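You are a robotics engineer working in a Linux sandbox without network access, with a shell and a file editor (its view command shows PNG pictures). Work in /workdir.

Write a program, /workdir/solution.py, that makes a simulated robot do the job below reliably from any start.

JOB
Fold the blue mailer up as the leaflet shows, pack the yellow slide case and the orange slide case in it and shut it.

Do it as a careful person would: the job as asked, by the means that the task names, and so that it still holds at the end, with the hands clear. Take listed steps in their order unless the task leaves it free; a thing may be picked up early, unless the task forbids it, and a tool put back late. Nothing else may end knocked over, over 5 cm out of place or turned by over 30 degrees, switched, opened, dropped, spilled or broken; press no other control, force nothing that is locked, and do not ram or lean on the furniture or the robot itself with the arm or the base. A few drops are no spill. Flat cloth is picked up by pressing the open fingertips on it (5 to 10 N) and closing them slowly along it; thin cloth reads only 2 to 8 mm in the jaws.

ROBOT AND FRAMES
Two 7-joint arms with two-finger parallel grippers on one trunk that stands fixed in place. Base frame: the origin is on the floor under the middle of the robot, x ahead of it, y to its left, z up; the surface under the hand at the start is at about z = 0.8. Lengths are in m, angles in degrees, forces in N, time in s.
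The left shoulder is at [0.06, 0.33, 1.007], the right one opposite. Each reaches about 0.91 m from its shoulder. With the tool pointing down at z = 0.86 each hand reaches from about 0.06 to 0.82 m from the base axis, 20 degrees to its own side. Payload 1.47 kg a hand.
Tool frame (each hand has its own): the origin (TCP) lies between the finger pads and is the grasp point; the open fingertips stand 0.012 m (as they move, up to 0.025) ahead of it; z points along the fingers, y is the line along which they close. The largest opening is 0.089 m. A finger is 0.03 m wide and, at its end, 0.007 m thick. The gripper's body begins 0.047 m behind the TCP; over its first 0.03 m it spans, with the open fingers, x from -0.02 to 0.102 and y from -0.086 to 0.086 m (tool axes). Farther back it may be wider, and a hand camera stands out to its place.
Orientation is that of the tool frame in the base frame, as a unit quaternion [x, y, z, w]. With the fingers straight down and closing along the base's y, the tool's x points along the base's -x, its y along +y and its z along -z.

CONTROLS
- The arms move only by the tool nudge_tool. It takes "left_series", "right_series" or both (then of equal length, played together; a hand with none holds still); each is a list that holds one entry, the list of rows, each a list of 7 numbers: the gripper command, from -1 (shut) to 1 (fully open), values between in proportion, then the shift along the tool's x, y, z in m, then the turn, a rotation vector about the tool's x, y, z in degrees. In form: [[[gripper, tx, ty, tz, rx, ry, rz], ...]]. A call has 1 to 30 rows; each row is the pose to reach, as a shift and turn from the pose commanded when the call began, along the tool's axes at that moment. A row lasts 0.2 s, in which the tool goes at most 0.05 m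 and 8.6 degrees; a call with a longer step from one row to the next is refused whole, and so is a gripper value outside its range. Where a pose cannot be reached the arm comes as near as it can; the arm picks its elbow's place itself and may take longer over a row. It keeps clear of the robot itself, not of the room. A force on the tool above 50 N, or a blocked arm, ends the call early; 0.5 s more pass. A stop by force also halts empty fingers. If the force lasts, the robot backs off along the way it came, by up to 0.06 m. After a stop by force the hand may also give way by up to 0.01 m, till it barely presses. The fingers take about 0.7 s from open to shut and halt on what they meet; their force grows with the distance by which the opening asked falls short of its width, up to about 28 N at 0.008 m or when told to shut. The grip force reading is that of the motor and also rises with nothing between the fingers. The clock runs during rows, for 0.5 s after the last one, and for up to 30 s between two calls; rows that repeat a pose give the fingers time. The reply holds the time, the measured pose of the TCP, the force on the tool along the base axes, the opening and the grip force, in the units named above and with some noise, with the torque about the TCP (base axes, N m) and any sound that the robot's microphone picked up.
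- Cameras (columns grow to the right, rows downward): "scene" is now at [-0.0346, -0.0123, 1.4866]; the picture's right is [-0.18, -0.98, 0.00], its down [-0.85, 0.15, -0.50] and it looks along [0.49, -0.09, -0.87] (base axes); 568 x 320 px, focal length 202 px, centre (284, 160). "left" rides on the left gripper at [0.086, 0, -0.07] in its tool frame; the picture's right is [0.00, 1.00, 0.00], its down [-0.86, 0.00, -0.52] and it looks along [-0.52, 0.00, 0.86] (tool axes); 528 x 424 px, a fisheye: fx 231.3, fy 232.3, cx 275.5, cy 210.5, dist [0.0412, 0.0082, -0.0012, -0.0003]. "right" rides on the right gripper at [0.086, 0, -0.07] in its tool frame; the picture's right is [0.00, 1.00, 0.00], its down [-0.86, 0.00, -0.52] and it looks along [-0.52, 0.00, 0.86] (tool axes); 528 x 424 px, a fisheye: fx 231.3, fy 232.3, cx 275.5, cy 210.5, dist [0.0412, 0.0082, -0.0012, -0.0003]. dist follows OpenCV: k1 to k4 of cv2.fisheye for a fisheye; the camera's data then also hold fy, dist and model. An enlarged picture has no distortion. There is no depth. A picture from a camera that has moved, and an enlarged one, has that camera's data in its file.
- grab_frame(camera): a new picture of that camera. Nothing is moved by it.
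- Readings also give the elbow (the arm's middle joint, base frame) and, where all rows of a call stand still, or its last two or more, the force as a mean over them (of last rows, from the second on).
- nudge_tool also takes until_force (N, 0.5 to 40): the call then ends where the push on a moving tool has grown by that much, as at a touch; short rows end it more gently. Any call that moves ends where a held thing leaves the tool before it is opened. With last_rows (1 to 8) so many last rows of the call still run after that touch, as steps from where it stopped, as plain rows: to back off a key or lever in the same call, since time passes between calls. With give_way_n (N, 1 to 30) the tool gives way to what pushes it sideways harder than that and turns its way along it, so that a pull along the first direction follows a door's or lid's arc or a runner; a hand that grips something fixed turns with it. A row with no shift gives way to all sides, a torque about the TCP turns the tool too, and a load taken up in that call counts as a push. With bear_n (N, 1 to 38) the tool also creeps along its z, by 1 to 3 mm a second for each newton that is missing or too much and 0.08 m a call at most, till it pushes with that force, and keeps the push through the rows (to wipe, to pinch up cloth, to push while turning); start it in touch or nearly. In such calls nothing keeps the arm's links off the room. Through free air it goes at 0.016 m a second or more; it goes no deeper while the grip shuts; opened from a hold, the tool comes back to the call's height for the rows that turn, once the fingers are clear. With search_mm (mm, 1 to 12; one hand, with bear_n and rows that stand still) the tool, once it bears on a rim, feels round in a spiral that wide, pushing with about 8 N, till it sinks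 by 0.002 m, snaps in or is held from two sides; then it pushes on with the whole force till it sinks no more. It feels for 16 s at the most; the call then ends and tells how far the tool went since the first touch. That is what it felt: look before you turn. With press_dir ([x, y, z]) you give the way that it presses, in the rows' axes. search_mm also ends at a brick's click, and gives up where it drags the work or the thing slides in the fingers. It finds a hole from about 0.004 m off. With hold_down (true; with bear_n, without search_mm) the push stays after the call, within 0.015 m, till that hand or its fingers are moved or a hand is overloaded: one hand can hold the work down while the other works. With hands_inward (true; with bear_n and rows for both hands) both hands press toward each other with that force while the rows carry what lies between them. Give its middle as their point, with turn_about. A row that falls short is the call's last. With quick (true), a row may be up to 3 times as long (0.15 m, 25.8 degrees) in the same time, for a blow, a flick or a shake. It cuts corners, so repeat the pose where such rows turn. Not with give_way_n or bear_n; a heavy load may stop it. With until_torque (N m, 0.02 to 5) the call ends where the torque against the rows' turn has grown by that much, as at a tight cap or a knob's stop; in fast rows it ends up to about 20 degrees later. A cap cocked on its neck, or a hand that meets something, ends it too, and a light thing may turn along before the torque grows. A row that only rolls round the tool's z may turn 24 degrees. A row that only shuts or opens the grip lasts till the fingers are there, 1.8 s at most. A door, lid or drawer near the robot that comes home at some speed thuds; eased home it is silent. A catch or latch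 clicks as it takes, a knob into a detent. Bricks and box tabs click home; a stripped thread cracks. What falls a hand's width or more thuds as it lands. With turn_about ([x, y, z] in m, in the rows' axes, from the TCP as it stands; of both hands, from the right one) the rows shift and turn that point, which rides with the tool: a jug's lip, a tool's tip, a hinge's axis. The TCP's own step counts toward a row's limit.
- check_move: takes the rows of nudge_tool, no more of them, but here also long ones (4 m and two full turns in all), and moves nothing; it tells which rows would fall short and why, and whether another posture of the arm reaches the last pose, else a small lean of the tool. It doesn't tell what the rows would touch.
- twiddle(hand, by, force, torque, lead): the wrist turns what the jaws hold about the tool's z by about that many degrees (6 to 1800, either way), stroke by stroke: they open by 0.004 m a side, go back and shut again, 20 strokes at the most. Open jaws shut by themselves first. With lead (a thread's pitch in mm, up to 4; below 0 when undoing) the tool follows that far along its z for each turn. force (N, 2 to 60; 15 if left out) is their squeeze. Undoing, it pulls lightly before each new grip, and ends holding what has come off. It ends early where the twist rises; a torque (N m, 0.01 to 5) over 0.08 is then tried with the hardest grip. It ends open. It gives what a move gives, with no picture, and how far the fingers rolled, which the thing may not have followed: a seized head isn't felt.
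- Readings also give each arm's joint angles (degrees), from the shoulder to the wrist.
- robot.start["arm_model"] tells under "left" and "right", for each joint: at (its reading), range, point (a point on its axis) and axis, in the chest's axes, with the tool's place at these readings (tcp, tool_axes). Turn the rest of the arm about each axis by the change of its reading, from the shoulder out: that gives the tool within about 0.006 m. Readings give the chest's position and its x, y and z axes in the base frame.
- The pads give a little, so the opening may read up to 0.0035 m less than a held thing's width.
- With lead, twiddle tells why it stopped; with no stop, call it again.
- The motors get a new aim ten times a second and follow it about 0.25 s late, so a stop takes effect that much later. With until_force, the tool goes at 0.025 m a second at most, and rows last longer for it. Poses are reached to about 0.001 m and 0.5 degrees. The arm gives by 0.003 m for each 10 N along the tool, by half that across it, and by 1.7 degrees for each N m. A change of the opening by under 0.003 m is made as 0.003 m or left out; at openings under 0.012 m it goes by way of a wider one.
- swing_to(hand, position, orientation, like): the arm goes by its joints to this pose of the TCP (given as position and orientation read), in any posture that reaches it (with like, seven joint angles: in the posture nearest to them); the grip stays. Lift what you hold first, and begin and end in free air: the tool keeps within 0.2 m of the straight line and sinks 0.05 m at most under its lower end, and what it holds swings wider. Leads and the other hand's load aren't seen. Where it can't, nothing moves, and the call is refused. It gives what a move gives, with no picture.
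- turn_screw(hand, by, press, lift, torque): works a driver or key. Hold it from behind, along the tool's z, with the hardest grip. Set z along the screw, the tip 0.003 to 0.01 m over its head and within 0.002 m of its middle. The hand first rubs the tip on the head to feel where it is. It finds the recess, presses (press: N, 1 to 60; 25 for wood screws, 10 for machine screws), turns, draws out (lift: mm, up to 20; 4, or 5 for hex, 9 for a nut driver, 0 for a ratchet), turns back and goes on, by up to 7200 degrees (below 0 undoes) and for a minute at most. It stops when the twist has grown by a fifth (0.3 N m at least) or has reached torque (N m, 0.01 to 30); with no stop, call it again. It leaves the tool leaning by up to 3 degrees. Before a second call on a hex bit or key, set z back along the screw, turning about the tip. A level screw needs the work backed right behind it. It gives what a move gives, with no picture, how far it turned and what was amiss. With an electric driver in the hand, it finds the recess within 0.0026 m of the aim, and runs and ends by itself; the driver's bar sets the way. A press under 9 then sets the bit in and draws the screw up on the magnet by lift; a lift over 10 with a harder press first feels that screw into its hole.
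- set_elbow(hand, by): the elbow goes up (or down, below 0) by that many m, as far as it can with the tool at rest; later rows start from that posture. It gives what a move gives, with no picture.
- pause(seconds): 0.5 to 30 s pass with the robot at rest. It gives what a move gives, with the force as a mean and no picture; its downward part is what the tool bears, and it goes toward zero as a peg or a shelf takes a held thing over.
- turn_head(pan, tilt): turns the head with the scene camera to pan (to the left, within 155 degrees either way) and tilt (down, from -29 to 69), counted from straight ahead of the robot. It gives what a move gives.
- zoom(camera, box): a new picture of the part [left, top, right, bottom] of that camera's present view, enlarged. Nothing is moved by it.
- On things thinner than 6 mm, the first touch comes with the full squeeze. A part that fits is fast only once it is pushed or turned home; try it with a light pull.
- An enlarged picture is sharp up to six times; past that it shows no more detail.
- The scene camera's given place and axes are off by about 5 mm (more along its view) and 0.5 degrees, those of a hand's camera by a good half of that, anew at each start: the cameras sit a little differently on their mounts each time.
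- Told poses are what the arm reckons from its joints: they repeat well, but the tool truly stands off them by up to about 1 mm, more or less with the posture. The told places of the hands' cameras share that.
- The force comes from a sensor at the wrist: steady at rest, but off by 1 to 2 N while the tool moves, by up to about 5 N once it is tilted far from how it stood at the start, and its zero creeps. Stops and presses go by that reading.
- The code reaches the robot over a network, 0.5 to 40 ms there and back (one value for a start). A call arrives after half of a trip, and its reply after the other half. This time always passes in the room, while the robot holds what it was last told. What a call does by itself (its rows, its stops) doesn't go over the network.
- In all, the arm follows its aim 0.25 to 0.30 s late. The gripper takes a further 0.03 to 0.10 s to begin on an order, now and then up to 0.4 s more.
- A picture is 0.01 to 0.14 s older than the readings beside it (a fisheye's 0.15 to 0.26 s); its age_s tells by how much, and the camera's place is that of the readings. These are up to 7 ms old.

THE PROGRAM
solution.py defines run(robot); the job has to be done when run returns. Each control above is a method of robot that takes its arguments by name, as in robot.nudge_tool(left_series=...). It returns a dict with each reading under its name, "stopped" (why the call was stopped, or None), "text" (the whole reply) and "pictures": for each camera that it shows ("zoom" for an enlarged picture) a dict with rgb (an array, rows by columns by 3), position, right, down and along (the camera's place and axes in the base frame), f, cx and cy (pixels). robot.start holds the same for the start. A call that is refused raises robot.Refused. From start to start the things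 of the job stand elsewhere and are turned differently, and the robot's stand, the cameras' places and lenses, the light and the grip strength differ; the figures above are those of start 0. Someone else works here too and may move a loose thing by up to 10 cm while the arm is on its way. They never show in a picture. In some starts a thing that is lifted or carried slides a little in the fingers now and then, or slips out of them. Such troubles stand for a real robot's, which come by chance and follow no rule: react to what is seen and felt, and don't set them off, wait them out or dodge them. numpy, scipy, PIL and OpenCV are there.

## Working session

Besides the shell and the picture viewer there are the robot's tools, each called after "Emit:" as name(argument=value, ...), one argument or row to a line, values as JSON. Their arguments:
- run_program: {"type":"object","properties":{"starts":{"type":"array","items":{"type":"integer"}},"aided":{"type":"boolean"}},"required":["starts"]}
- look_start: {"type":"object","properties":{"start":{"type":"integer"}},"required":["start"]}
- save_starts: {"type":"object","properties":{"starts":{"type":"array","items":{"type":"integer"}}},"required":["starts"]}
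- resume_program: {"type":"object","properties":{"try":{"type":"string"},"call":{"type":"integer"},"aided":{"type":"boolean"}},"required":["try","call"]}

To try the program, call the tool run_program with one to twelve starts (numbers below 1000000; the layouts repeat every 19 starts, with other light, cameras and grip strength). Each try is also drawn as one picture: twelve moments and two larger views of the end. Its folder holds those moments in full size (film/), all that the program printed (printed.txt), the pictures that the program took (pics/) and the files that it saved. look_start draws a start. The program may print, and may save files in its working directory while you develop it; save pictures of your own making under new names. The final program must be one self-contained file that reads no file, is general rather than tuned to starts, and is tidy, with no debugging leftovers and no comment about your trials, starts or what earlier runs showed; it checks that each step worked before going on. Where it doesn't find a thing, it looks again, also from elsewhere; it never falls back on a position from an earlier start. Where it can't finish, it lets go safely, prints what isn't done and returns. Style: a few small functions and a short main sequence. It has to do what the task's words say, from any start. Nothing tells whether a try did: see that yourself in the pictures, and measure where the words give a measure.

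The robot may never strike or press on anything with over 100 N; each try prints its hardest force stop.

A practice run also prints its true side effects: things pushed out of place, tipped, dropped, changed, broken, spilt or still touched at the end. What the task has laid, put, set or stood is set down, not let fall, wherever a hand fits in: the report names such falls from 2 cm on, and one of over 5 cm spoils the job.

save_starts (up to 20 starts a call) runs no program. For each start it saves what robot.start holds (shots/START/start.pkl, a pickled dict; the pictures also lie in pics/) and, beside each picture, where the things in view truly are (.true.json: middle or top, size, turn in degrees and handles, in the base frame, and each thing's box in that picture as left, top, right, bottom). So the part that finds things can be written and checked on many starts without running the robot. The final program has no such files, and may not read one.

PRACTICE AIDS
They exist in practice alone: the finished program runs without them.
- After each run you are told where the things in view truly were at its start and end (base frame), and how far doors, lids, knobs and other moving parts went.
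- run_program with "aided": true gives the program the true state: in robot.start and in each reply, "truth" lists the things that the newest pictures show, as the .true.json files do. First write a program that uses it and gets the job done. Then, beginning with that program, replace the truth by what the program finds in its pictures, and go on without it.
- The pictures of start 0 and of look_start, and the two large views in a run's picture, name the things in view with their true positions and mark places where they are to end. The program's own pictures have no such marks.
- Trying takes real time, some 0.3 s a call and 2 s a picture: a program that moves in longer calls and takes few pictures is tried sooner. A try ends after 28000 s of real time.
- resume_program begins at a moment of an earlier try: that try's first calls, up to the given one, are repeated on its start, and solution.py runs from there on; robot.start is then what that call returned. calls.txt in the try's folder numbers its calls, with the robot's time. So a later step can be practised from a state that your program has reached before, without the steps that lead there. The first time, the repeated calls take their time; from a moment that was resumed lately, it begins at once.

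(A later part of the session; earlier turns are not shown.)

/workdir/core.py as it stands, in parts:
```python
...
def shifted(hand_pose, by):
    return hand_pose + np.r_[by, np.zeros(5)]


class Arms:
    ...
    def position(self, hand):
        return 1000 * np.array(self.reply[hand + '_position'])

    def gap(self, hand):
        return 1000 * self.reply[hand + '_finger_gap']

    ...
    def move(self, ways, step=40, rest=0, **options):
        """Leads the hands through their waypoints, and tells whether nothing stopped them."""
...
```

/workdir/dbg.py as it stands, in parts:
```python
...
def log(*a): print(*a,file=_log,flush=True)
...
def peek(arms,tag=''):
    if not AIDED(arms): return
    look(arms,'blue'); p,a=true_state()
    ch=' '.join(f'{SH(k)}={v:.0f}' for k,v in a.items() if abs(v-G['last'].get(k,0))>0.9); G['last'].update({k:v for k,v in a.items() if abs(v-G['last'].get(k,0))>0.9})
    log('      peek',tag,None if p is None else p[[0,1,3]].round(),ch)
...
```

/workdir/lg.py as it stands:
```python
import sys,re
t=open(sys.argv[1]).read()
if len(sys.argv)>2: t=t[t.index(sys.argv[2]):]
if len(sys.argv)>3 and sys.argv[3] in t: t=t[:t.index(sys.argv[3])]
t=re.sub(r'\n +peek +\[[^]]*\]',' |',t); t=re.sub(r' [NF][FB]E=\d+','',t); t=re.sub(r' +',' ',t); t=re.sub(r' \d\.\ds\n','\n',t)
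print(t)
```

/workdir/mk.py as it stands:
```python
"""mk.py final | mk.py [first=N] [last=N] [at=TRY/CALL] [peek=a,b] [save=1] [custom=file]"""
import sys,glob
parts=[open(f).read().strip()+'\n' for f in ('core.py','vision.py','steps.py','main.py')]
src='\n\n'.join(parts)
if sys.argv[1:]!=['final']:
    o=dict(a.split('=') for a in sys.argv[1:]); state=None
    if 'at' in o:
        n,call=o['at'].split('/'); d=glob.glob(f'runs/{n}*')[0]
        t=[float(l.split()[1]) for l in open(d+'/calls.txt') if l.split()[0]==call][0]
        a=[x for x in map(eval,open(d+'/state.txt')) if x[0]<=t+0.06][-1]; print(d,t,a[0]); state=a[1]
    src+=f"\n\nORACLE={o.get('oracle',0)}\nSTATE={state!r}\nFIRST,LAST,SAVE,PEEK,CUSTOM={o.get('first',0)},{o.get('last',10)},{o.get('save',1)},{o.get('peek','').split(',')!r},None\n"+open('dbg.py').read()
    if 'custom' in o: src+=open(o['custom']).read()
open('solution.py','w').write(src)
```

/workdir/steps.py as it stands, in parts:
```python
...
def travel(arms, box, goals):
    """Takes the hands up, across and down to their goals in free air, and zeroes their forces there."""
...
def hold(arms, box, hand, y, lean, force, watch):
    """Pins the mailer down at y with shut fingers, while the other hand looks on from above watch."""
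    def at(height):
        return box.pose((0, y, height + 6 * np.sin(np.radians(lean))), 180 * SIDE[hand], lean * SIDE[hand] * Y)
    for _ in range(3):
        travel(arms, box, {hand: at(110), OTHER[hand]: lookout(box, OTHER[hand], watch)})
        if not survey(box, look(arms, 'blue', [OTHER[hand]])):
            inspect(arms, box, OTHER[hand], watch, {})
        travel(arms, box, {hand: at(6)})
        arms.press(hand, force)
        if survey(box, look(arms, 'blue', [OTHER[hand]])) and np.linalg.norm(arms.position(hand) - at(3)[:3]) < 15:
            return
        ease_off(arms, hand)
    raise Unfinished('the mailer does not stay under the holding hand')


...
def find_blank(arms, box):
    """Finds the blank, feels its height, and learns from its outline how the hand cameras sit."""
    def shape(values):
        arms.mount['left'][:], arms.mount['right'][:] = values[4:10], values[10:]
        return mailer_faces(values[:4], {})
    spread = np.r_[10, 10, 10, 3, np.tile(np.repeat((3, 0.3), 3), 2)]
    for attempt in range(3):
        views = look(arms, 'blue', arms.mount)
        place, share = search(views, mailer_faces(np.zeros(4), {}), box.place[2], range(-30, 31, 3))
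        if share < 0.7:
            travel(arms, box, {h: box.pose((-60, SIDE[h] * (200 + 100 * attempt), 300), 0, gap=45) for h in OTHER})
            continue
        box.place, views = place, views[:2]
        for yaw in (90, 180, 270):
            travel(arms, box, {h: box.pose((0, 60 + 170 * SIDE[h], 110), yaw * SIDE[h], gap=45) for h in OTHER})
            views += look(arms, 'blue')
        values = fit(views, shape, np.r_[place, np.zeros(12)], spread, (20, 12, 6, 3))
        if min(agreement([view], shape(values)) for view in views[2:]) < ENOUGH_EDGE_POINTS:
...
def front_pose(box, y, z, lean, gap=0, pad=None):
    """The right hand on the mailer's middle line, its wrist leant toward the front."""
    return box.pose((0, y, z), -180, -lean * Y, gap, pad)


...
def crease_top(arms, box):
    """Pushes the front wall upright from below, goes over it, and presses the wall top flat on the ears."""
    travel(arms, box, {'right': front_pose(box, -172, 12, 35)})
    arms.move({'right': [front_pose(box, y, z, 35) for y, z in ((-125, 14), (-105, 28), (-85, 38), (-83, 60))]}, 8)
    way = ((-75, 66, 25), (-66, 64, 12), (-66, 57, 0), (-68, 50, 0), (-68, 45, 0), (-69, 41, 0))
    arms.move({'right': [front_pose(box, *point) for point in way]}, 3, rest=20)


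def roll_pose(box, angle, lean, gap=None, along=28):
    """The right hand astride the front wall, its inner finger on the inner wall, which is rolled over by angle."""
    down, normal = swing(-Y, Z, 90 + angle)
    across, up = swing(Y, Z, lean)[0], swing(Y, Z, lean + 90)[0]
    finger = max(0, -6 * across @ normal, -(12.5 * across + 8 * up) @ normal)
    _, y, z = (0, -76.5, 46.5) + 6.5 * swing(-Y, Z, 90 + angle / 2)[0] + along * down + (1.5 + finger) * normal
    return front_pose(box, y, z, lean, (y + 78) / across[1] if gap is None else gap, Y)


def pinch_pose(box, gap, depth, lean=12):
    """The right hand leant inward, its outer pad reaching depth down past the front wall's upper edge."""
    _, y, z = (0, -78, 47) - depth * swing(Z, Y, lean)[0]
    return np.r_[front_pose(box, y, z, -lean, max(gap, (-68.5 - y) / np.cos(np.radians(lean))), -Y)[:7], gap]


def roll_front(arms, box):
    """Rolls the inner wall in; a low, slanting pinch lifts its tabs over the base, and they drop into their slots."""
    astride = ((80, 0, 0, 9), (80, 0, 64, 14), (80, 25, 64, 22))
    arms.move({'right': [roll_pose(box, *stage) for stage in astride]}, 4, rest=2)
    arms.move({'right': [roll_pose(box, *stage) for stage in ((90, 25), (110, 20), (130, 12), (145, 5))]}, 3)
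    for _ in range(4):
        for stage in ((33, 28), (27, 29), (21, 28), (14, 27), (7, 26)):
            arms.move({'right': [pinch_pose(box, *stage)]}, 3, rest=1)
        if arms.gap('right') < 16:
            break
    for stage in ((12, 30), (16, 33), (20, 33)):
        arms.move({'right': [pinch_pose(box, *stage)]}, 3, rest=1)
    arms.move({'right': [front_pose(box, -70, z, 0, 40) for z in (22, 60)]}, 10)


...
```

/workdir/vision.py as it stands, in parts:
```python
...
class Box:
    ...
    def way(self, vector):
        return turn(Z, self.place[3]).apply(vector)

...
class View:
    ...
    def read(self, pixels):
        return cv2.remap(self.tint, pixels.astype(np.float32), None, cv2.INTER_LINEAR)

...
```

```bash
cd /workdir && python - <<'EOF'
s=open('steps.py').read()
old=s[s.index("    way = ((-75, 66, 25)"):s.index("def roll_pose")]
s=s.replace(old,'''    way = ((-75, 66, 25), (-66, 64, 12), (-66, 57, 0), (-68, 50, 0), (-68, 45, 0))
    arms.move({'right': [front_pose(box, *point) for point in way]}, 3)
    for z in (40, 36, 32, 28):
        arms.move({'right': [front_pose(box, -69.5, z, 0)]}, 3, rest=4)
        if arms.position('right')[2] < front_pose(box, -69.5, 48.3, 0)[2]:
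            break
    arms.robot.pause(seconds=4)


''')
open('steps.py','w').write(s)
EOF
cat > exp.py <<'EOF'
def exp(arms, box):
    crease_top(arms, box); roll_front(arms, box); peek(arms)
CUSTOM=[('exp',exp)]
EOF
python mk.py at=042_start59/165 custom=exp.py peek=crease_top,roll_front save=0
cat > pk.sh <<'EOF'
cat runs/$1*/log.txt | sed 's/      peek / -> /' | awk '/->/{printf "%s\n",$0;next}{printf "%s",$0}' | sed 's/roll_front r/RF/g; s/crease_top r/CT/g; s/  */ /g; s/\[[-0-9. ]*\]//; s/[FN][FB]E=[-0-9]* *//g' | cut -c1-170
EOF
```

```text
runs/042_start59 318.7 318.7
```

Emit:
resume_program(
  try="042_start59",
  call=165,
  aided=true,
)

```text
start 59: the program ran to its end; ended at 361 s after 50 calls; force stops 0; side effects: slide mailer is still touched; picture: runs/044_start59/film.png
truly, at the start (base frame, m): blue mailer middle [0.473, 0.167, 0.816], turned 0.0 degrees; yellow slide case middle [0.421, -0.11, 0.824], turned -92.0 degrees; blue mailer inside top [0.473, 0.168, 0.818], turned 0.0 degrees; orange slide case middle [0.537, -0.156, 0.822], turned 51.0 degrees; blue mailer left side middle [0.374, 0.166, 0.816], turned to 0.0 degrees (shut 90.0, open 0.0); blue mailer left front ear middle [0.374, 0.064, 0.816], turned to -0.0 degrees (shut 90.0, open 0.0); blue mailer left back ear middle [0.373, 0.265, 0.816], turned to 0.0 degrees (shut 90.0, open 0.0); packing board middle [0.473, 0.193, 0.807], turned -90.0 degrees; blue mailer front wall middle [0.473, 0.067, 0.816], turned to -0.0 degrees (shut 90.0, open 0.0); blue mailer back wall middle [0.472, 0.266, 0.816], turned to -0.0 degrees (shut 90.0, open 0.0); blue mailer wall top middle [0.474, 0.041, 0.816], turned to 0.0 degrees (shut 90.0, open 0.0); blue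 mailer inner wall middle [0.474, 0.016, 0.816], turned to 0.0 degrees (shut 90.0, open 0.0); blue mailer left lid wing middle [0.382, 0.362, 0.816], turned to 0.0 degrees (shut 90.0, open 0.0); blue mailer right side middle [0.572, 0.167, 0.816], turned to 0.0 degrees (shut 90.0, open 0.0); blue mailer right front ear middle [0.572, 0.065, 0.816], turned to -0.0 degrees (shut 90.0, open 0.0); blue mailer lid middle [0.472, 0.36, 0.816], turned to 0.0 degrees (shut 90.0, open 0.0)
truly, at the end (base frame, m): blue mailer middle [0.476, 0.168, 0.816], turned -1.0 degrees; yellow slide case middle [0.421, -0.11, 0.824], turned -92.0 degrees; blue mailer inside top [0.476, 0.17, 0.818], turned -1.0 degrees; orange slide case middle [0.537, -0.158, 0.822], turned 51.0 degrees; blue mailer inner wall middle [0.475, 0.08, 0.871], turned to 70.3 degrees (shut 90.0, open 0.0); blue mailer back wall middle [0.477, 0.267, 0.816], turned to 0.0 degrees (shut 90.0, open 0.0); packing board middle [0.473, 0.193, 0.807], turned -90.0 degrees; blue mailer right back ear middle [0.53, 0.243, 0.841], turned to 84.3 degrees (shut 90.0, open 0.0); blue mailer left back ear middle [0.423, 0.244, 0.841], turned to 84.9 degrees (shut 90.0, open 0.0); blue mailer wall top middle [0.475, 0.062, 0.855], turned to 24.0 degrees (shut 90.0, open 0.0); blue mailer front wall middle [0.475, 0.077, 0.834], turned to 51.0 degrees (shut 90.0, open 0.0); blue mailer right front ear middle [0.525, 0.092, 0.841], turned to 85.7 degrees (shut 90.0, open 0.0); blue mailer left front ear middle [0.424, 0.092, 0.842], turned to 84.0 degrees (shut 90.0, open 0.0); blue mailer right side middle [0.554, 0.167, 0.839], turned to 85.2 degrees (shut 90.0, open 0.0); blue mailer left side middle [0.397, 0.169,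 0.839], turned to 84.1 degrees (shut 90.0, open 0.0); blue mailer lid middle [0.478, 0.361, 0.816], turned to -0.0 degrees (shut 90.0, open 0.0)
truly, parts that move: blue mailer left side turns from 90 (shut) to 0 (open) degrees: 0 at the start, 0 to 90.4 on the way, 84.1 at the end; blue mailer left front ear turns from 90 (shut) to 0 (open) degrees: -0 at the start, -0 to 101.5 on the way, 84 at the end; blue mailer left back ear turns from 90 (shut) to 0 (open) degrees: 0 at the start, 0 to 85 on the way, 84.9 at the end; blue mailer front wall turns from 90 (shut) to 0 (open) degrees: -0 at the start, -0 to 90.9 on the way, 51 at the end; blue mailer back wall turns from 90 (shut) to 0 (open) degrees: -0 at the start, -0 to 0.8 on the way, 0 at the end; blue mailer wall top turns from 90 (shut) to 0 (open) degrees: 0 at the start, 0 to 80 on the way, 24 at the end; blue mailer inner wall turns from 90 (shut) to 0 (open) degrees: 0 at the start, 0 to 122.1 on the way, 70.3 at the end; blue mailer left lid wing turns from 90 (shut) to 0 (open) degrees: 0 at the start, 0 to 0 on the way, 0 at the end
all done 360.6
```

```bash
cd /workdir && sh pk.sh 044
```

```text
== exp 318.7  [33 22 13 92 -5 67 48] 326.4 CT e=0.3,0.1,-0.1 F=-0.1,-0.1,-0.4 g=0.0/23 -> [475. 168. -1.] FS=85 NS=83 FRW=51 WT=43 IW=63
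 330.7 CT e=0.6,2.5,5.4 F=-0.4,1.6,6.3 g=0.0/22 ->  FS=88 NS=88 WT=46 IW=75
 332.6 CT e=0.7,4.2,8.7 F=-0.1,3.3,9.7 g=0.0/22 ->  FS=90 NS=90 IW=77
 334.5 CT e=0.6,4.6,11.8 F=-2.5,0.5,15.0 g=0.0/22 ->  
 343.5 RF e=0.7,0.0,0.1 F=-0.2,-0.2,0.2 g=64.5/0 ->  FS=85 NS=84 WT=43 IW=63
 347.2 RF e=1.0,1.9,5.3 F=-0.6,-0.7,6.8 g=39.6/25 ->  FS=87 NS=87 FRW=82 WT=3 IW=119
 348.9 RF e=1.0,-0.3,0.8 F=0.2,-1.5,2.3 g=34.3/3 ->  FRW=89 WT=33 IW=116
 350.2 RF e=0.5,-0.5,-0.4 F=1.0,-1.2,0.2 g=26.8/2 ->  FRW=90 WT=38 IW=122
 351.4 RF e=0.1,-0.2,-1.1 F=1.8,0.5,0.4 g=21.6/4 ->  WT=44
 353.0 RF e=0.3,-0.1,-0.6 F=-1.4,1.4,0.2 g=16.1/6 ->  WT=54
 354.6 RF e=0.5,-0.7,-0.5 F=-0.5,-2.0,0.3 g=13.6/15 ->  FS=88 NS=88 WT=59 IW=120
 355.9 RF e=0.7,-0.6,1.4 F=-0.9,-3.7,1.5 g=14.3/6 ->  IW=120
 357.6 RF e=0.3,0.3,-0.3 F=-1.7,1.0,0.4 g=17.6/4 ->  WT=54 IW=121
 358.7 RF e=0.9,-0.1,0.9 F=0.7,0.1,2.0 g=20.9/1 ->  IW=117
 360.6 RF e=0.3,0.1,0.1 F=-0.1,-0.5,0.2 g=39.6/0 ->  FS=85 NS=84 FRW=51 WT=24 IW=70
 ->  
all done 360.6
```

```bash
cd /workdir && cat > exp.py <<'EOF'
def crease_top(arms, box):
    travel(arms, box, {'right': front_pose(box, -172, 12, 35)})
    arms.move({'right': [front_pose(box, y, z, 35) for y, z in ((-125, 14), (-105, 28), (-85, 38))]}, 8)
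    for point in ((-81, 43, 35), (-76, 45, 30), (-72, 45, 15), (-69, 43, 0)):
        arms.move({'right': [front_pose(box, *point)]}, 3)
    for z in (40, 36, 32, 28):
        arms.move({'right': [front_pose(box, -69.5, z, 0)]}, 3, rest=4)
        if arms.position('right')[2] < front_pose(box, -69.5, 48.3, 0)[2]:
            break
    arms.robot.pause(seconds=20)
    arms.move({'right': [front_pose(box, -69.5, 70, 0)]}, 10)
def roll_front(arms, box):
    travel(arms, box, {'right': shifted(roll_pose(box, 90, 25), box.way(-35 * Y))})
    for stage in ((90, 25), (110, 20), (130, 12), (145, 5)):
        arms.move({'right': [roll_pose(box, *stage)]}, 3)
    for _ in range(4):
        for stage in ((33, 28), (27, 29), (21, 28), (14, 27), (7, 26)):
            arms.move({'right': [pinch_pose(box, *stage)]}, 3, rest=1)
        if arms.gap('right') < 16:
            break
    for stage in ((12, 30), (16, 33), (20, 33)):
        arms.move({'right': [pinch_pose(box, *stage)]}, 3, rest=1)
    arms.move({'right': [front_pose(box, -70, z, 0, 40) for z in (22, 60)]}, 10)
def exp(arms, box):
    crease_top(arms, box); roll_front(arms, box); peek(arms)
CUSTOM=[('exp',exp)]
EOF
python mk.py at=042_start59/165 custom=exp.py peek=crease_top,roll_front save=0
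```

```text
runs/042_start59 318.7 318.7
```

Emit:
resume_program(
  try="042_start59",
  call=165,
  aided=true,
)

```text
start 59: the program ran to its end; ended at 383 s after 69 calls; force stops 0; side effects: slide mailer is still touched; picture: runs/045_start59/film.png
truly, at the start (base frame, m): blue mailer middle [0.473, 0.167, 0.816], turned 0.0 degrees; yellow slide case middle [0.421, -0.11, 0.824], turned -92.0 degrees; blue mailer inside top [0.473, 0.168, 0.818], turned 0.0 degrees; orange slide case middle [0.537, -0.156, 0.822], turned 51.0 degrees; blue mailer left side middle [0.374, 0.166, 0.816], turned to 0.0 degrees (shut 90.0, open 0.0); blue mailer left front ear middle [0.374, 0.064, 0.816], turned to -0.0 degrees (shut 90.0, open 0.0); blue mailer left back ear middle [0.373, 0.265, 0.816], turned to 0.0 degrees (shut 90.0, open 0.0); packing board middle [0.473, 0.193, 0.807], turned -90.0 degrees; blue mailer front wall middle [0.473, 0.067, 0.816], turned to -0.0 degrees (shut 90.0, open 0.0); blue mailer back wall middle [0.472, 0.266, 0.816], turned to -0.0 degrees (shut 90.0, open 0.0); blue mailer wall top middle [0.474, 0.041, 0.816], turned to 0.0 degrees (shut 90.0, open 0.0); blue mailer inner wall middle [0.474, 0.016, 0.816], turned to 0.0 degrees (shut 90.0, open 0.0); blue mailer left lid wing middle [0.382, 0.362, 0.816], turned to 0.0 degrees (shut 90.0, open 0.0); blue mailer right side middle [0.572, 0.167, 0.816], turned to 0.0 degrees (shut 90.0, open 0.0); blue mailer right front ear middle [0.572, 0.065, 0.816], turned to -0.0 degrees (shut 90.0, open 0.0); blue mailer lid middle [0.472, 0.36, 0.816], turned to 0.0 degrees (shut 90.0, open 0.0)
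truly, at the end (base frame, m): blue mailer middle [0.477, 0.169, 0.816], turned 0.0 degrees; yellow slide case middle [0.421, -0.11, 0.824], turned -92.0 degrees; blue mailer inside top [0.477, 0.17, 0.818], turned 0.0 degrees; orange slide case middle [0.537, -0.158, 0.822], turned 51.0 degrees; blue mailer inner wall middle [0.477, 0.089, 0.866], turned to 67.5 degrees (shut 90.0, open 0.0); blue mailer back wall middle [0.478, 0.268, 0.817], turned to 1.0 degrees (shut 90.0, open 0.0); packing board middle [0.473, 0.194, 0.807], turned -90.0 degrees; blue mailer wall top middle [0.476, 0.067, 0.857], turned to 43.0 degrees (shut 90.0, open 0.0); blue mailer right back ear middle [0.531, 0.244, 0.841], turned to 84.3 degrees (shut 90.0, open 0.0); blue mailer left back ear middle [0.424, 0.245, 0.841], turned to 84.9 degrees (shut 90.0, open 0.0); blue mailer front wall middle [0.477, 0.079, 0.835], turned to 55.5 degrees (shut 90.0, open 0.0); blue mailer left front ear middle [0.426, 0.093, 0.842], turned to 84.0 degrees (shut 90.0, open 0.0); blue mailer right front ear middle [0.527, 0.093, 0.841], turned to 85.7 degrees (shut 90.0, open 0.0); blue mailer right side middle [0.555, 0.168, 0.839], turned to 85.2 degrees (shut 90.0, open 0.0); blue mailer left side middle [0.398, 0.169, 0.839], turned to 84.1 degrees (shut 90.0, open 0.0); blue mailer lid middle [0.478, 0.362, 0.818], turned to -0.5 degrees (shut 90.0, open 0.0)
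truly, parts that move: blue mailer left side turns from 90 (shut) to 0 (open) degrees: 0 at the start, 0 to 88 on the way, 84.1 at the end; blue mailer left front ear turns from 90 (shut) to 0 (open) degrees: -0 at the start, -0 to 125 on the way, 84 at the end; blue mailer left back ear turns from 90 (shut) to 0 (open) degrees: 0 at the start, 0 to 85 on the way, 84.9 at the end; blue mailer front wall turns from 90 (shut) to 0 (open) degrees: -0 at the start, -0 to 95.6 on the way, 55.5 at the end; blue mailer back wall turns from 90 (shut) to 0 (open) degrees: -0 at the start, -0 to 1 on the way, 1 at the end; blue mailer wall top turns from 90 (shut) to 0 (open) degrees: 0 at the start, 0 to 65.2 on the way, 43 at the end; blue mailer inner wall turns from 90 (shut) to 0 (open) degrees: 0 at the start, 0 to 117.8 on the way, 67.5 at the end; blue mailer left lid wing turns from 90 (shut) to 0 (open) degrees: 0 at the start, 0 to 0 on the way, 0 at the end
all done 383.2
```

```bash
cd /workdir && sh pk.sh 045
```

```text
== exp 318.7  [33 22 13 92 -5 67 48] 325.9 CT e=0.7,-1.0,-0.6 F=0.6,-2.0,-1.1 g=0.0/22 -> [475. 168. -1.] FS=85 NS=83 FRW=85 WT=43 IW=63
 327.1 CT e=0.7,-1.2,-1.0 F=-0.8,-3.3,-1.6 g=0.0/23 ->  FRW=91 WT=42
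 328.4 CT e=1.1,-5.0,-1.9 F=-2.8,-8.9,-1.2 g=0.0/23 ->  IW=61
 329.9 CT e=1.9,-8.0,-1.1 F=-2.7,-15.1,2.3 g=0.0/22 ->  FRW=92 IW=56
 331.4 CT e=3.1,-9.9,1.6 F=-4.3,-20.0,7.7 g=0.0/23 ->  FS=84 NS=82 FRW=93 WT=46 IW=42
 333.3 CT e=3.3,-8.0,4.5 F=-4.2,-18.3,10.5 g=0.0/23 ->  IW=41
 355.3 CT e=0.4,0.5,-0.1 F=0.0,-0.5,0.3 g=0.0/23 ->  FS=80 NS=78 FRW=55 WT=40 IW=52
 361.4 RF e=0.5,-1.1,0.5 F=1.8,-2.1,-2.6 g=38.5/1 ->  FS=82 NS=81 FRW=82 IW=60
 362.7 RF e=0.4,0.2,1.6 F=1.9,-0.6,-0.3 g=35.2/1 ->  NS=84 FRW=87 IW=71
 366.4 RF e=0.6,0.1,1.4 F=0.9,0.7,0.2 g=30.4/1 ->  FS=84 WT=44 IW=88
 367.5 RF e=0.6,1.7,3.5 F=0.8,2.5,3.0 g=25.5/8 ->  NS=85 FRW=88 IW=96
 369.9 RF e=0.1,-0.1,-0.3 F=1.2,0.5,-1.5 g=33.7/0 ->  FS=87 NS=87 WT=60
 371.2 RF e=-0.1,0.5,-1.5 F=1.9,2.7,-3.5 g=27.5/2 ->  WT=61 IW=102
 374.8 RF e=-0.4,0.5,0.2 F=0.6,2.3,-3.6 g=21.1/1 ->  FRW=89 WT=63 IW=106
 376.2 RF e=1.1,-0.1,0.8 F=0.4,1.4,-3.4 g=23.1/2 ->  FS=88 NS=88 IW=108 BW=1
 377.2 RF e=0.7,0.2,-1.1 F=2.5,2.7,-3.0 g=14.1/19 ->  FRW=90 WT=62 IW=118
 378.5 RF e=0.7,0.5,3.0 F=1.0,1.6,0.6 g=14.1/4 ->  
 380.3 RF e=-0.2,0.1,-1.0 F=2.2,1.4,-3.7 g=16.5/1 ->  WT=65 IW=114
 381.3 RF e=0.4,0.1,0.5 F=2.1,1.1,-1.8 g=20.5/0 ->  FRW=90 IW=108
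 383.2 RF e=-0.2,-0.2,0.1 F=1.4,-0.2,-3.0 g=40.0/0 ->  FS=85 NS=84 FRW=56 WT=43 IW=68
 ->  
all done 383.2
```

```bash
cd /workdir && sed -i 's/((-81, 43, 35), (-76, 45, 30), (-72, 45, 15), (-69, 43, 0))/((-82, 46, 35), (-78, 51, 35), (-72, 53, 22), (-67, 52, 8), (-68, 46, 0))/' exp.py && python mk.py at=042_start59/165 custom=exp.py peek=crease_top,roll_front save=0
```

```text
runs/042_start59 318.7 318.7
```

Emit:
resume_program(
  try="042_start59",
  call=165,
  aided=true,
)

```text
start 59: the program ran to its end; ended at 386 s after 79 calls; force stops 0; side effects: slide mailer is still touched; picture: runs/046_start59/film.png
truly, at the start (base frame, m): blue mailer middle [0.473, 0.167, 0.816], turned 0.0 degrees; yellow slide case middle [0.421, -0.11, 0.824], turned -92.0 degrees; blue mailer inside top [0.473, 0.168, 0.818], turned 0.0 degrees; orange slide case middle [0.537, -0.156, 0.822], turned 51.0 degrees; blue mailer left side middle [0.374, 0.166, 0.816], turned to 0.0 degrees (shut 90.0, open 0.0); blue mailer left front ear middle [0.374, 0.064, 0.816], turned to -0.0 degrees (shut 90.0, open 0.0); blue mailer left back ear middle [0.373, 0.265, 0.816], turned to 0.0 degrees (shut 90.0, open 0.0); packing board middle [0.473, 0.193, 0.807], turned -90.0 degrees; blue mailer front wall middle [0.473, 0.067, 0.816], turned to -0.0 degrees (shut 90.0, open 0.0); blue mailer back wall middle [0.472, 0.266, 0.816], turned to -0.0 degrees (shut 90.0, open 0.0); blue mailer wall top middle [0.474, 0.041, 0.816], turned to 0.0 degrees (shut 90.0, open 0.0); blue mailer inner wall middle [0.474, 0.016, 0.816], turned to 0.0 degrees (shut 90.0, open 0.0); blue mailer left lid wing middle [0.382, 0.362, 0.816], turned to 0.0 degrees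 (shut 90.0, open 0.0); blue mailer right side middle [0.572, 0.167, 0.816], turned to 0.0 degrees (shut 90.0, open 0.0); blue mailer right front ear middle [0.572, 0.065, 0.816], turned to -0.0 degrees (shut 90.0, open 0.0); blue mailer lid middle [0.472, 0.36, 0.816], turned to 0.0 degrees (shut 90.0, open 0.0)
truly, at the end (base frame, m): blue mailer middle [0.476, 0.168, 0.816], turned 0.0 degrees; yellow slide case middle [0.421, -0.11, 0.824], turned -92.0 degrees; blue mailer inside top [0.476, 0.17, 0.818], turned 0.0 degrees; orange slide case middle [0.537, -0.158, 0.822], turned 51.0 degrees; blue mailer wall top middle [0.475, 0.095, 0.862], turned to 75.5 degrees (shut 90.0, open 0.0); blue mailer back wall middle [0.477, 0.268, 0.816], turned to 0.1 degrees (shut 90.0, open 0.0); packing board middle [0.473, 0.194, 0.807], turned -90.0 degrees; blue mailer right back ear middle [0.528, 0.244, 0.84], turned to 84.3 degrees (shut 90.0, open 0.0); blue mailer left back ear middle [0.425, 0.244, 0.84], turned to 84.9 degrees (shut 90.0, open 0.0); blue mailer inner wall middle [0.475, 0.099, 0.841], turned to 103.3 degrees (shut 90.0, open 0.0); blue mailer front wall middle [0.475, 0.092, 0.839], turned to 89.6 degrees (shut 90.0, open 0.0); blue mailer right front ear middle [0.524, 0.095, 0.84], turned to 89.6 degrees (shut 90.0, open 0.0); blue mailer right side middle [0.553, 0.168, 0.839], turned to 88.5 degrees (shut 90.0, open 0.0); blue mailer left side middle [0.399, 0.169, 0.839], turned to 88.5 degrees (shut 90.0, open 0.0); blue mailer lid middle [0.477, 0.362, 0.817], turned to -0.1 degrees (shut 90.0, open 0.0); blue mailer right lid wing middle [0.566, 0.364, 0.817], turned to 0.0 degrees (shut 90.0, open 0.0)
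truly, parts that move: blue mailer left side turns from 90 (shut) to 0 (open) degrees: 0 at the start, 0 to 90.3 on the way, 88.5 at the end; blue mailer left front ear turns from 90 (shut) to 0 (open) degrees: -0 at the start, -0 to 96 on the way, 92.2 at the end; blue mailer left back ear turns from 90 (shut) to 0 (open) degrees: 0 at the start, 0 to 85 on the way, 84.9 at the end; blue mailer front wall turns from 90 (shut) to 0 (open) degrees: -0 at the start, -0 to 91 on the way, 89.6 at the end; blue mailer back wall turns from 90 (shut) to 0 (open) degrees: -0 at the start, -0 to 0.5 on the way, 0.1 at the end; blue mailer wall top turns from 90 (shut) to 0 (open) degrees: 0 at the start, 0 to 96.6 on the way, 75.5 at the end; blue mailer inner wall turns from 90 (shut) to 0 (open) degrees: 0 at the start, 0 to 111 on the way, 103.3 at the end; blue mailer left lid wing turns from 90 (shut) to 0 (open) degrees: 0 at the start, 0 to 0 on the way, 0 at the end
all done 385.5
```

```bash
cd /workdir && sh pk.sh 046
```

```text
== exp 318.7  [33 22 13 92 -5 67 48] 325.7 CT e=0.6,-0.6,-0.5 F=0.3,-1.9,-0.8 g=0.0/22 -> [475. 168. -1.] FS=85 NS=83 FRW=86 WT=43 IW=63
 327.0 CT e=0.6,-0.0,1.0 F=0.6,-1.2,1.0 g=0.0/23 ->  FRW=87 WT=42
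 328.4 CT e=0.4,-0.4,0.5 F=-0.7,-1.1,0.7 g=0.0/23 ->  FRW=86
 329.9 CT e=0.8,-0.5,0.6 F=-0.3,-1.3,1.0 g=0.0/22 ->  FRW=88
 331.3 CT e=1.3,-2.2,0.3 F=-1.1,-3.6,2.7 g=0.0/22 ->  FRW=91 WT=46 IW=61
 332.6 CT e=1.4,-0.8,5.4 F=-2.7,-4.4,9.0 g=0.0/23 ->  WT=48 IW=59
 334.6 CT e=1.4,1.0,10.9 F=-3.8,-4.0,15.3 g=0.0/23 ->  NS=84 WT=52 IW=54
 336.5 CT e=1.4,1.1,14.8 F=-6.3,-6.5,21.2 g=0.0/22 ->  WT=56 IW=49
 338.4 CT e=1.4,1.4,18.4 F=-6.2,-8.0,25.1 g=0.0/22 ->  NS=85 WT=59 IW=47
 340.2 CT e=1.5,1.7,21.8 F=-7.9,-8.6,30.5 g=0.0/22 ->  FS=86 WT=63 IW=45
 362.4 CT e=0.3,-0.7,-0.1 F=0.1,-0.4,0.0 g=0.0/23 ->  FS=85 FRW=51 WT=57 IW=53
 368.6 RF e=0.8,-0.7,0.1 F=-0.1,-2.9,1.1 g=38.5/1 ->  FRW=87 WT=51 IW=56
 369.9 RF e=0.9,-0.6,1.2 F=0.1,-2.5,1.8 g=35.6/1 ->  FRW=88 IW=57
 370.9 RF e=0.9,0.4,1.9 F=-0.1,-2.2,2.9 g=30.8/1 ->  FRW=90 WT=54 IW=72
 372.0 RF e=0.6,-0.2,2.0 F=-0.5,-3.3,3.7 g=25.3/2 ->  FS=86 NS=86 WT=59 IW=83
 373.6 RF e=0.7,-0.7,0.8 F=0.9,-1.1,1.4 g=33.2/1 ->  FS=88 NS=88 FRW=89 WT=70
 374.9 RF e=0.5,-0.2,0.6 F=-1.1,-1.6,2.8 g=26.4/2 ->  FRW=90 WT=72 IW=90
 376.2 RF e=0.5,-0.5,-0.5 F=1.4,-0.9,-0.2 g=21.6/3 ->  FRW=89 WT=74 IW=95
 377.8 RF e=0.4,-0.2,1.2 F=-0.5,-2.0,-1.8 g=13.2/1 ->  WT=70 IW=105
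 379.4 RF e=0.8,-0.4,0.3 F=0.9,-1.0,-0.3 g=13.6/16 ->  FRW=90 WT=69 IW=111
 380.7 RF e=0.8,0.2,4.0 F=-0.8,-2.2,5.9 g=14.1/5 ->  FS=88 NS=88 WT=73 IW=108
 382.4 RF e=0.4,-0.2,0.4 F=0.2,-1.2,0.4 g=16.5/2 ->  WT=75 IW=104
 383.5 RF e=0.1,-0.0,0.2 F=-0.2,-1.2,0.9 g=20.5/1 ->  FRW=90
 385.5 RF e=0.3,0.1,0.5 F=0.0,-0.4,-0.1 g=40.0/0 ->  
 ->  
all done 385.5
```

```bash
cd /workdir && python - <<'EOF'
s=open('steps.py').read()
a=s.index("def crease_top("); b=s.index("def roll_pose(")
s=s[:a]+'''def crease_top(arms, box, way, dwell):
    """Pushes the front wall upright from below, goes over it by way, and presses the wall top flat on the ears."""
    travel(arms, box, {'right': front_pose(box, -172, 12, 35)})
    arms.move({'right': [front_pose(box, y, z, 35) for y, z in ((-125, 14), (-105, 28), (-85, 38))]}, 8)
    arms.move({'right': [front_pose(box, *point) for point in way]}, 3)
    for z in (40, 36, 32, 28):
        arms.move({'right': [front_pose(box, way[-1][0], z, 0)]}, 3, rest=4)
        if arms.position('right')[2] < front_pose(box, 0, 48.3, 0)[2]:
            break
    arms.robot.pause(seconds=dwell)


'''+s[b:]
a=s.index("def roll_front("); b=s.index("    arms.move({'right': [roll_pose(box, *stage) for stage in ((90, 25)")
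s=s[:a]+'''def straddle_front(arms, box, again):
    """Creases the wall top and gets astride it. Once the inner wall has been bent, the way over the top is lower."""
    if again:
        crease_top(arms, box, ((-82, 46, 35), (-78, 51, 35), (-72, 53, 22), (-67, 52, 8), (-65, 46, 0)), 20)
        travel(arms, box, {'right': shifted(roll_pose(box, 90, 25), box.way(-35 * Y))})
    else:
        crease_top(arms, box, ((-83, 60, 35), (-75, 66, 25), (-66, 64, 12), (-66, 57, 0), (-68, 50, 0), (-69, 45, 0)), 4)
        opening = ((80, 0, 0, 9), (80, 0, 64, 14), (80, 25, 64, 22))
        arms.move({'right': [roll_pose(box, *stage) for stage in opening]}, 4, rest=2)


def roll_front(arms, box):
    """Rolls the inner wall in; a low, slanting pinch lifts its tabs over the base, and they drop into their slots."""
'''+s[b:]
s=s.replace('''    for _ in range(3):
        crease_top(arms, box)
        roll_front(arms, box)
''','''    for attempt in range(3):
        straddle_front(arms, box, attempt > 0)
        roll_front(arms, box)
''')
open('steps.py','w').write(s)
EOF
for s in 57 58 60 61 63 65 66 70 72 74 75; do echo "-- $s: $(grep -c 'pry l' runs/042_start$s/log.txt) $(grep -h 'BAD\|MOVED\|NOT SEEN\|None\|STOP\|TEXT\|SWING' runs/042_start$s/log.txt | grep -v 'find_blank\|click, click' | cut -c1-70 | sed 's/  */ /g' | tr '\n' '|' | cut -c1-420)"; done
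```

```text
-- 57: 29  SWING left [ 10. 0. 0. 151. 0. 73. 81.] [16.0, -38.0, 1.2,| SWING left [ 35. 0. 0. 149. 0. 81. 152.] [26.9, -36.4, -3.9| 558.5 place r e=0.0,0.0,0.0 F=-0.1,-0.1,0.1 g=54.8/23 STOP|
-- 58: 41  SWING left [ 21. 0. 0. 151. 0. 69. 95.] [24.5, -36.7, 1.3,| SWING left [ 10. 0. 0. 163. 0. 51. 8.] [9.5, -40.6, -1.4,| SWING left [ 15. 0. 0. 153. 0. 84. 130.] [-2.5, -43.9, 4.2,| 617.1 place r e=0.0,0.0,0.0 F=-0.5,-0.3,0.8 g=55.5/28 STOP| 651.9 place r e=0.0,0.0,0.0 F=-0.2,0.2,0.6 g=54.7/22 STOP|
-- 60: 33  SWING left [ 14. 0. 0. 146. 0. 73. 125.] [9.7, -29.8, -3.9,| 499.1 pick r e=0.0,0.0,0.0 F=-0.1,-0.6,2.1 g=72.1/0 STOP| 563.5 place r e=0.0,0.0,0.0 F=0.2,-0.3,0.2 g=55.1/24 STOP|
-- 61: 31  SWING left [ -4. 0. 0. 144. 0. 71. -73.] [-4.8, -27.4, -6.6| SWING left [ 8. 0. 0. 144. 0. 65. 84.] [14.3, -27.0, -1.8| 551.6 place r e=0.0,0.0,0.0 F=0.7,0.0,1.0 g=54.7/28 STOP|
-- 63: 32  SWING left [-16. 0. 0. 142. 0. 65. -91.] [-20.5, -23.8, -0.| SWING left [ -1. 0. 0. 146. 0. 67. 73.] [-1.3, -28.8, 4.8,| 596.7 place r e=0.0,0.0,0.0 F=-0.1,-0.5,0.3 g=54.9/21 STOP|
-- 65: 28  543.1 place r e=0.0,0.0,0.0 F=0.1,0.0,-1.0 g=54.7/27 STOP| 578.6 place r e=0.0,0.0,0.0 F=0.2,0.1,0.0 g=55.2/28 STOP|
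-- 66: 41  SWING left [ -8. 0. 0. 144. 0. 66. -82.] [-11.7, -26.8, -1.| SWING left [ 7. 0. 0. 144. 0. 67. 80.] [13.6, -27.2, -1.0|
-- 70: 30  SWING right [ 38. 0. 0. 119. 0. 60. -52.] [72.5, 0.8, -34.5| SWING right [ 38. 0. 0. 119. 0. 60. 38.] [69.3, 0.7, -31.4| SWING left [ 5. 0. 0. 137. 0. 62. 84.] [5.4, -17.4, 3.5, |
-- 72: 29  SWING left [ 16. 0. 0. 151. 0. 85. 132.] [9.0, -40.3, -6.3,|
-- 74: 27  SWING left [ 22. 0. 0. 150. 0. 69. 96.] [25.1, -35.8, 1.9,| SWING left [ 17. 0. 0. 153. 0. 84. 132.] [-1.6, -43.4, 5.2,| 554.0 place r e=0.0,0.0,0.0 F=0.0,0.2,0.1 g=55.2/28 STOP| 590.7 place r e=0.0,0.0,0.0 F=-0.1,-0.4,0.3 g=55.2/28 STOP|
-- 75: 31  SWING left [ -3. 0. 0. 128. 0. 64. -80.] [8.3, -8.5, -16.9,| SWING right [ 35. 0. 0. 94. 0. 68. 121.] [39.2, 19.9, 4.4,|
```

```bash
cd /workdir && for s in 57 58 60 61 63 65 66 70 72 74 75; do echo "-- $s: $(python lg.py runs/042_start$s/log.txt 'shut the' | grep ' sv' | sed 's/  */ /g' | tail -1 | cut -c1-80) clicks: $(grep heard runs/042_start$s/log.txt | sed 's/.*heard://' | tr '\n' '|')  $(grep -h ' cs[0-9]' runs/042_start$s/log.txt | wc -l) fits; sides: $(python lg.py runs/042_start$s/log.txt 'fold the sides' 'turn the ears' | grep -o '[NF]S=[-0-9/]*' | tr '\n' ' ') $(python lg.py runs/042_start$s/log.txt 'fold the wings' 'pack the y' | grep -o '\(W\|TUC\)=[-0-9/]*' | tr '\n' ' ')"; done
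```

```text
-- 57:  sv27 t=621 [83, 79] [-4.3 -0.6 -0.1] LID=95/91 NS=95/89 clicks:  click, click|  4 fits; sides: NS=86/86 FS=86/85  W=101/101 W=102/101 TUC=48/44 W=46/44 
-- 58:  sv31 t=715 [84, 77] [ 3.1 -0.6 -0.6] LID=92/95 clicks:  click, click|  5 fits; sides: NS=88/88 FS=86/86  W=1/0 W=84/84 W=94/93 W=101/100 TUC=48/45 W=45/42 
-- 60:  sv29 t=626 [82, 97] [-5.5 0.2 0.3] LID=91/94 clicks:  click, click|  5 fits; sides: NS=84/83 FS=87/86  W=101/100 W=103/102 TUC=48/45 W=46/43 
-- 61:  sv27 t=612 [86, 86] [-3.6 -0.9 0. ] FRW=80/89 LID=94/90 clicks:  click, click|  4 fits; sides: NS=85/85 FS=84/85  W=99/99 W=101/99 TUC=50/47 W=47/44 
-- 63:  sv29 t=661 [90, 81] [ 1.8 2.1 -0.2] LID=88/93 clicks:  click, click|  5 fits; sides: NS=85/85 FS=85/85  W=101/100 W=100/99 TUC=48/45 W=46/43 
-- 65:  sv30 t=640 [85, 76] [2.8 2.2 0. ] LID=88/94 clicks:  click, click|  4 fits; sides: NS=85/85 FS=85/85  W=98/97 W=101/101 TUC=49/46 W=46/43 
-- 66:  sv27 t=630 [84, 88] [-3.7 -1.8 -0.4] FRW=82/89 LID=93/93 clicks:  click, click|  4 fits; sides: NS=85/84 FS=86/85  W=100/99 W=104/102 TUC=48/44 W=45/42 
-- 70:  sv27 t=618 [88, 80] [-4.4 -0. -0.5] LID=96/94 clicks:  click, click|  4 fits; sides: NS=86/86 FS=87/86  W=100/99 W=103/102 TUC=48/46 W=46/42 
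-- 72:  sv27 t=609 [103, 84] [-2.5 -0.3 0.3] LID=94/94 clicks:  click, click|  4 fits; sides: NS=88/88 FS=87/86  W=94/93 W=102/101 TUC=48/45 W=46/42 
-- 74:  sv28 t=653 [83, 91] [-5.1 -2.1 0.5] FRW=81/89 LID=99/93 clicks:  click, click|  4 fits; sides: NS=85/84 FS=87/87  W=85/85 W=91/91 W=103/102 TUC=49/46 W=46/42 
-- 75:  sv29 t=648 [105, 103] [ 1.5 -1.8 0.1] FRW=80/89 LID=93/93 clicks:  click, click|  5 fits; sides: NS=87/87 FS=87/86  W=103/102 W=103/102 TUC=50/46 W=47/42 
```

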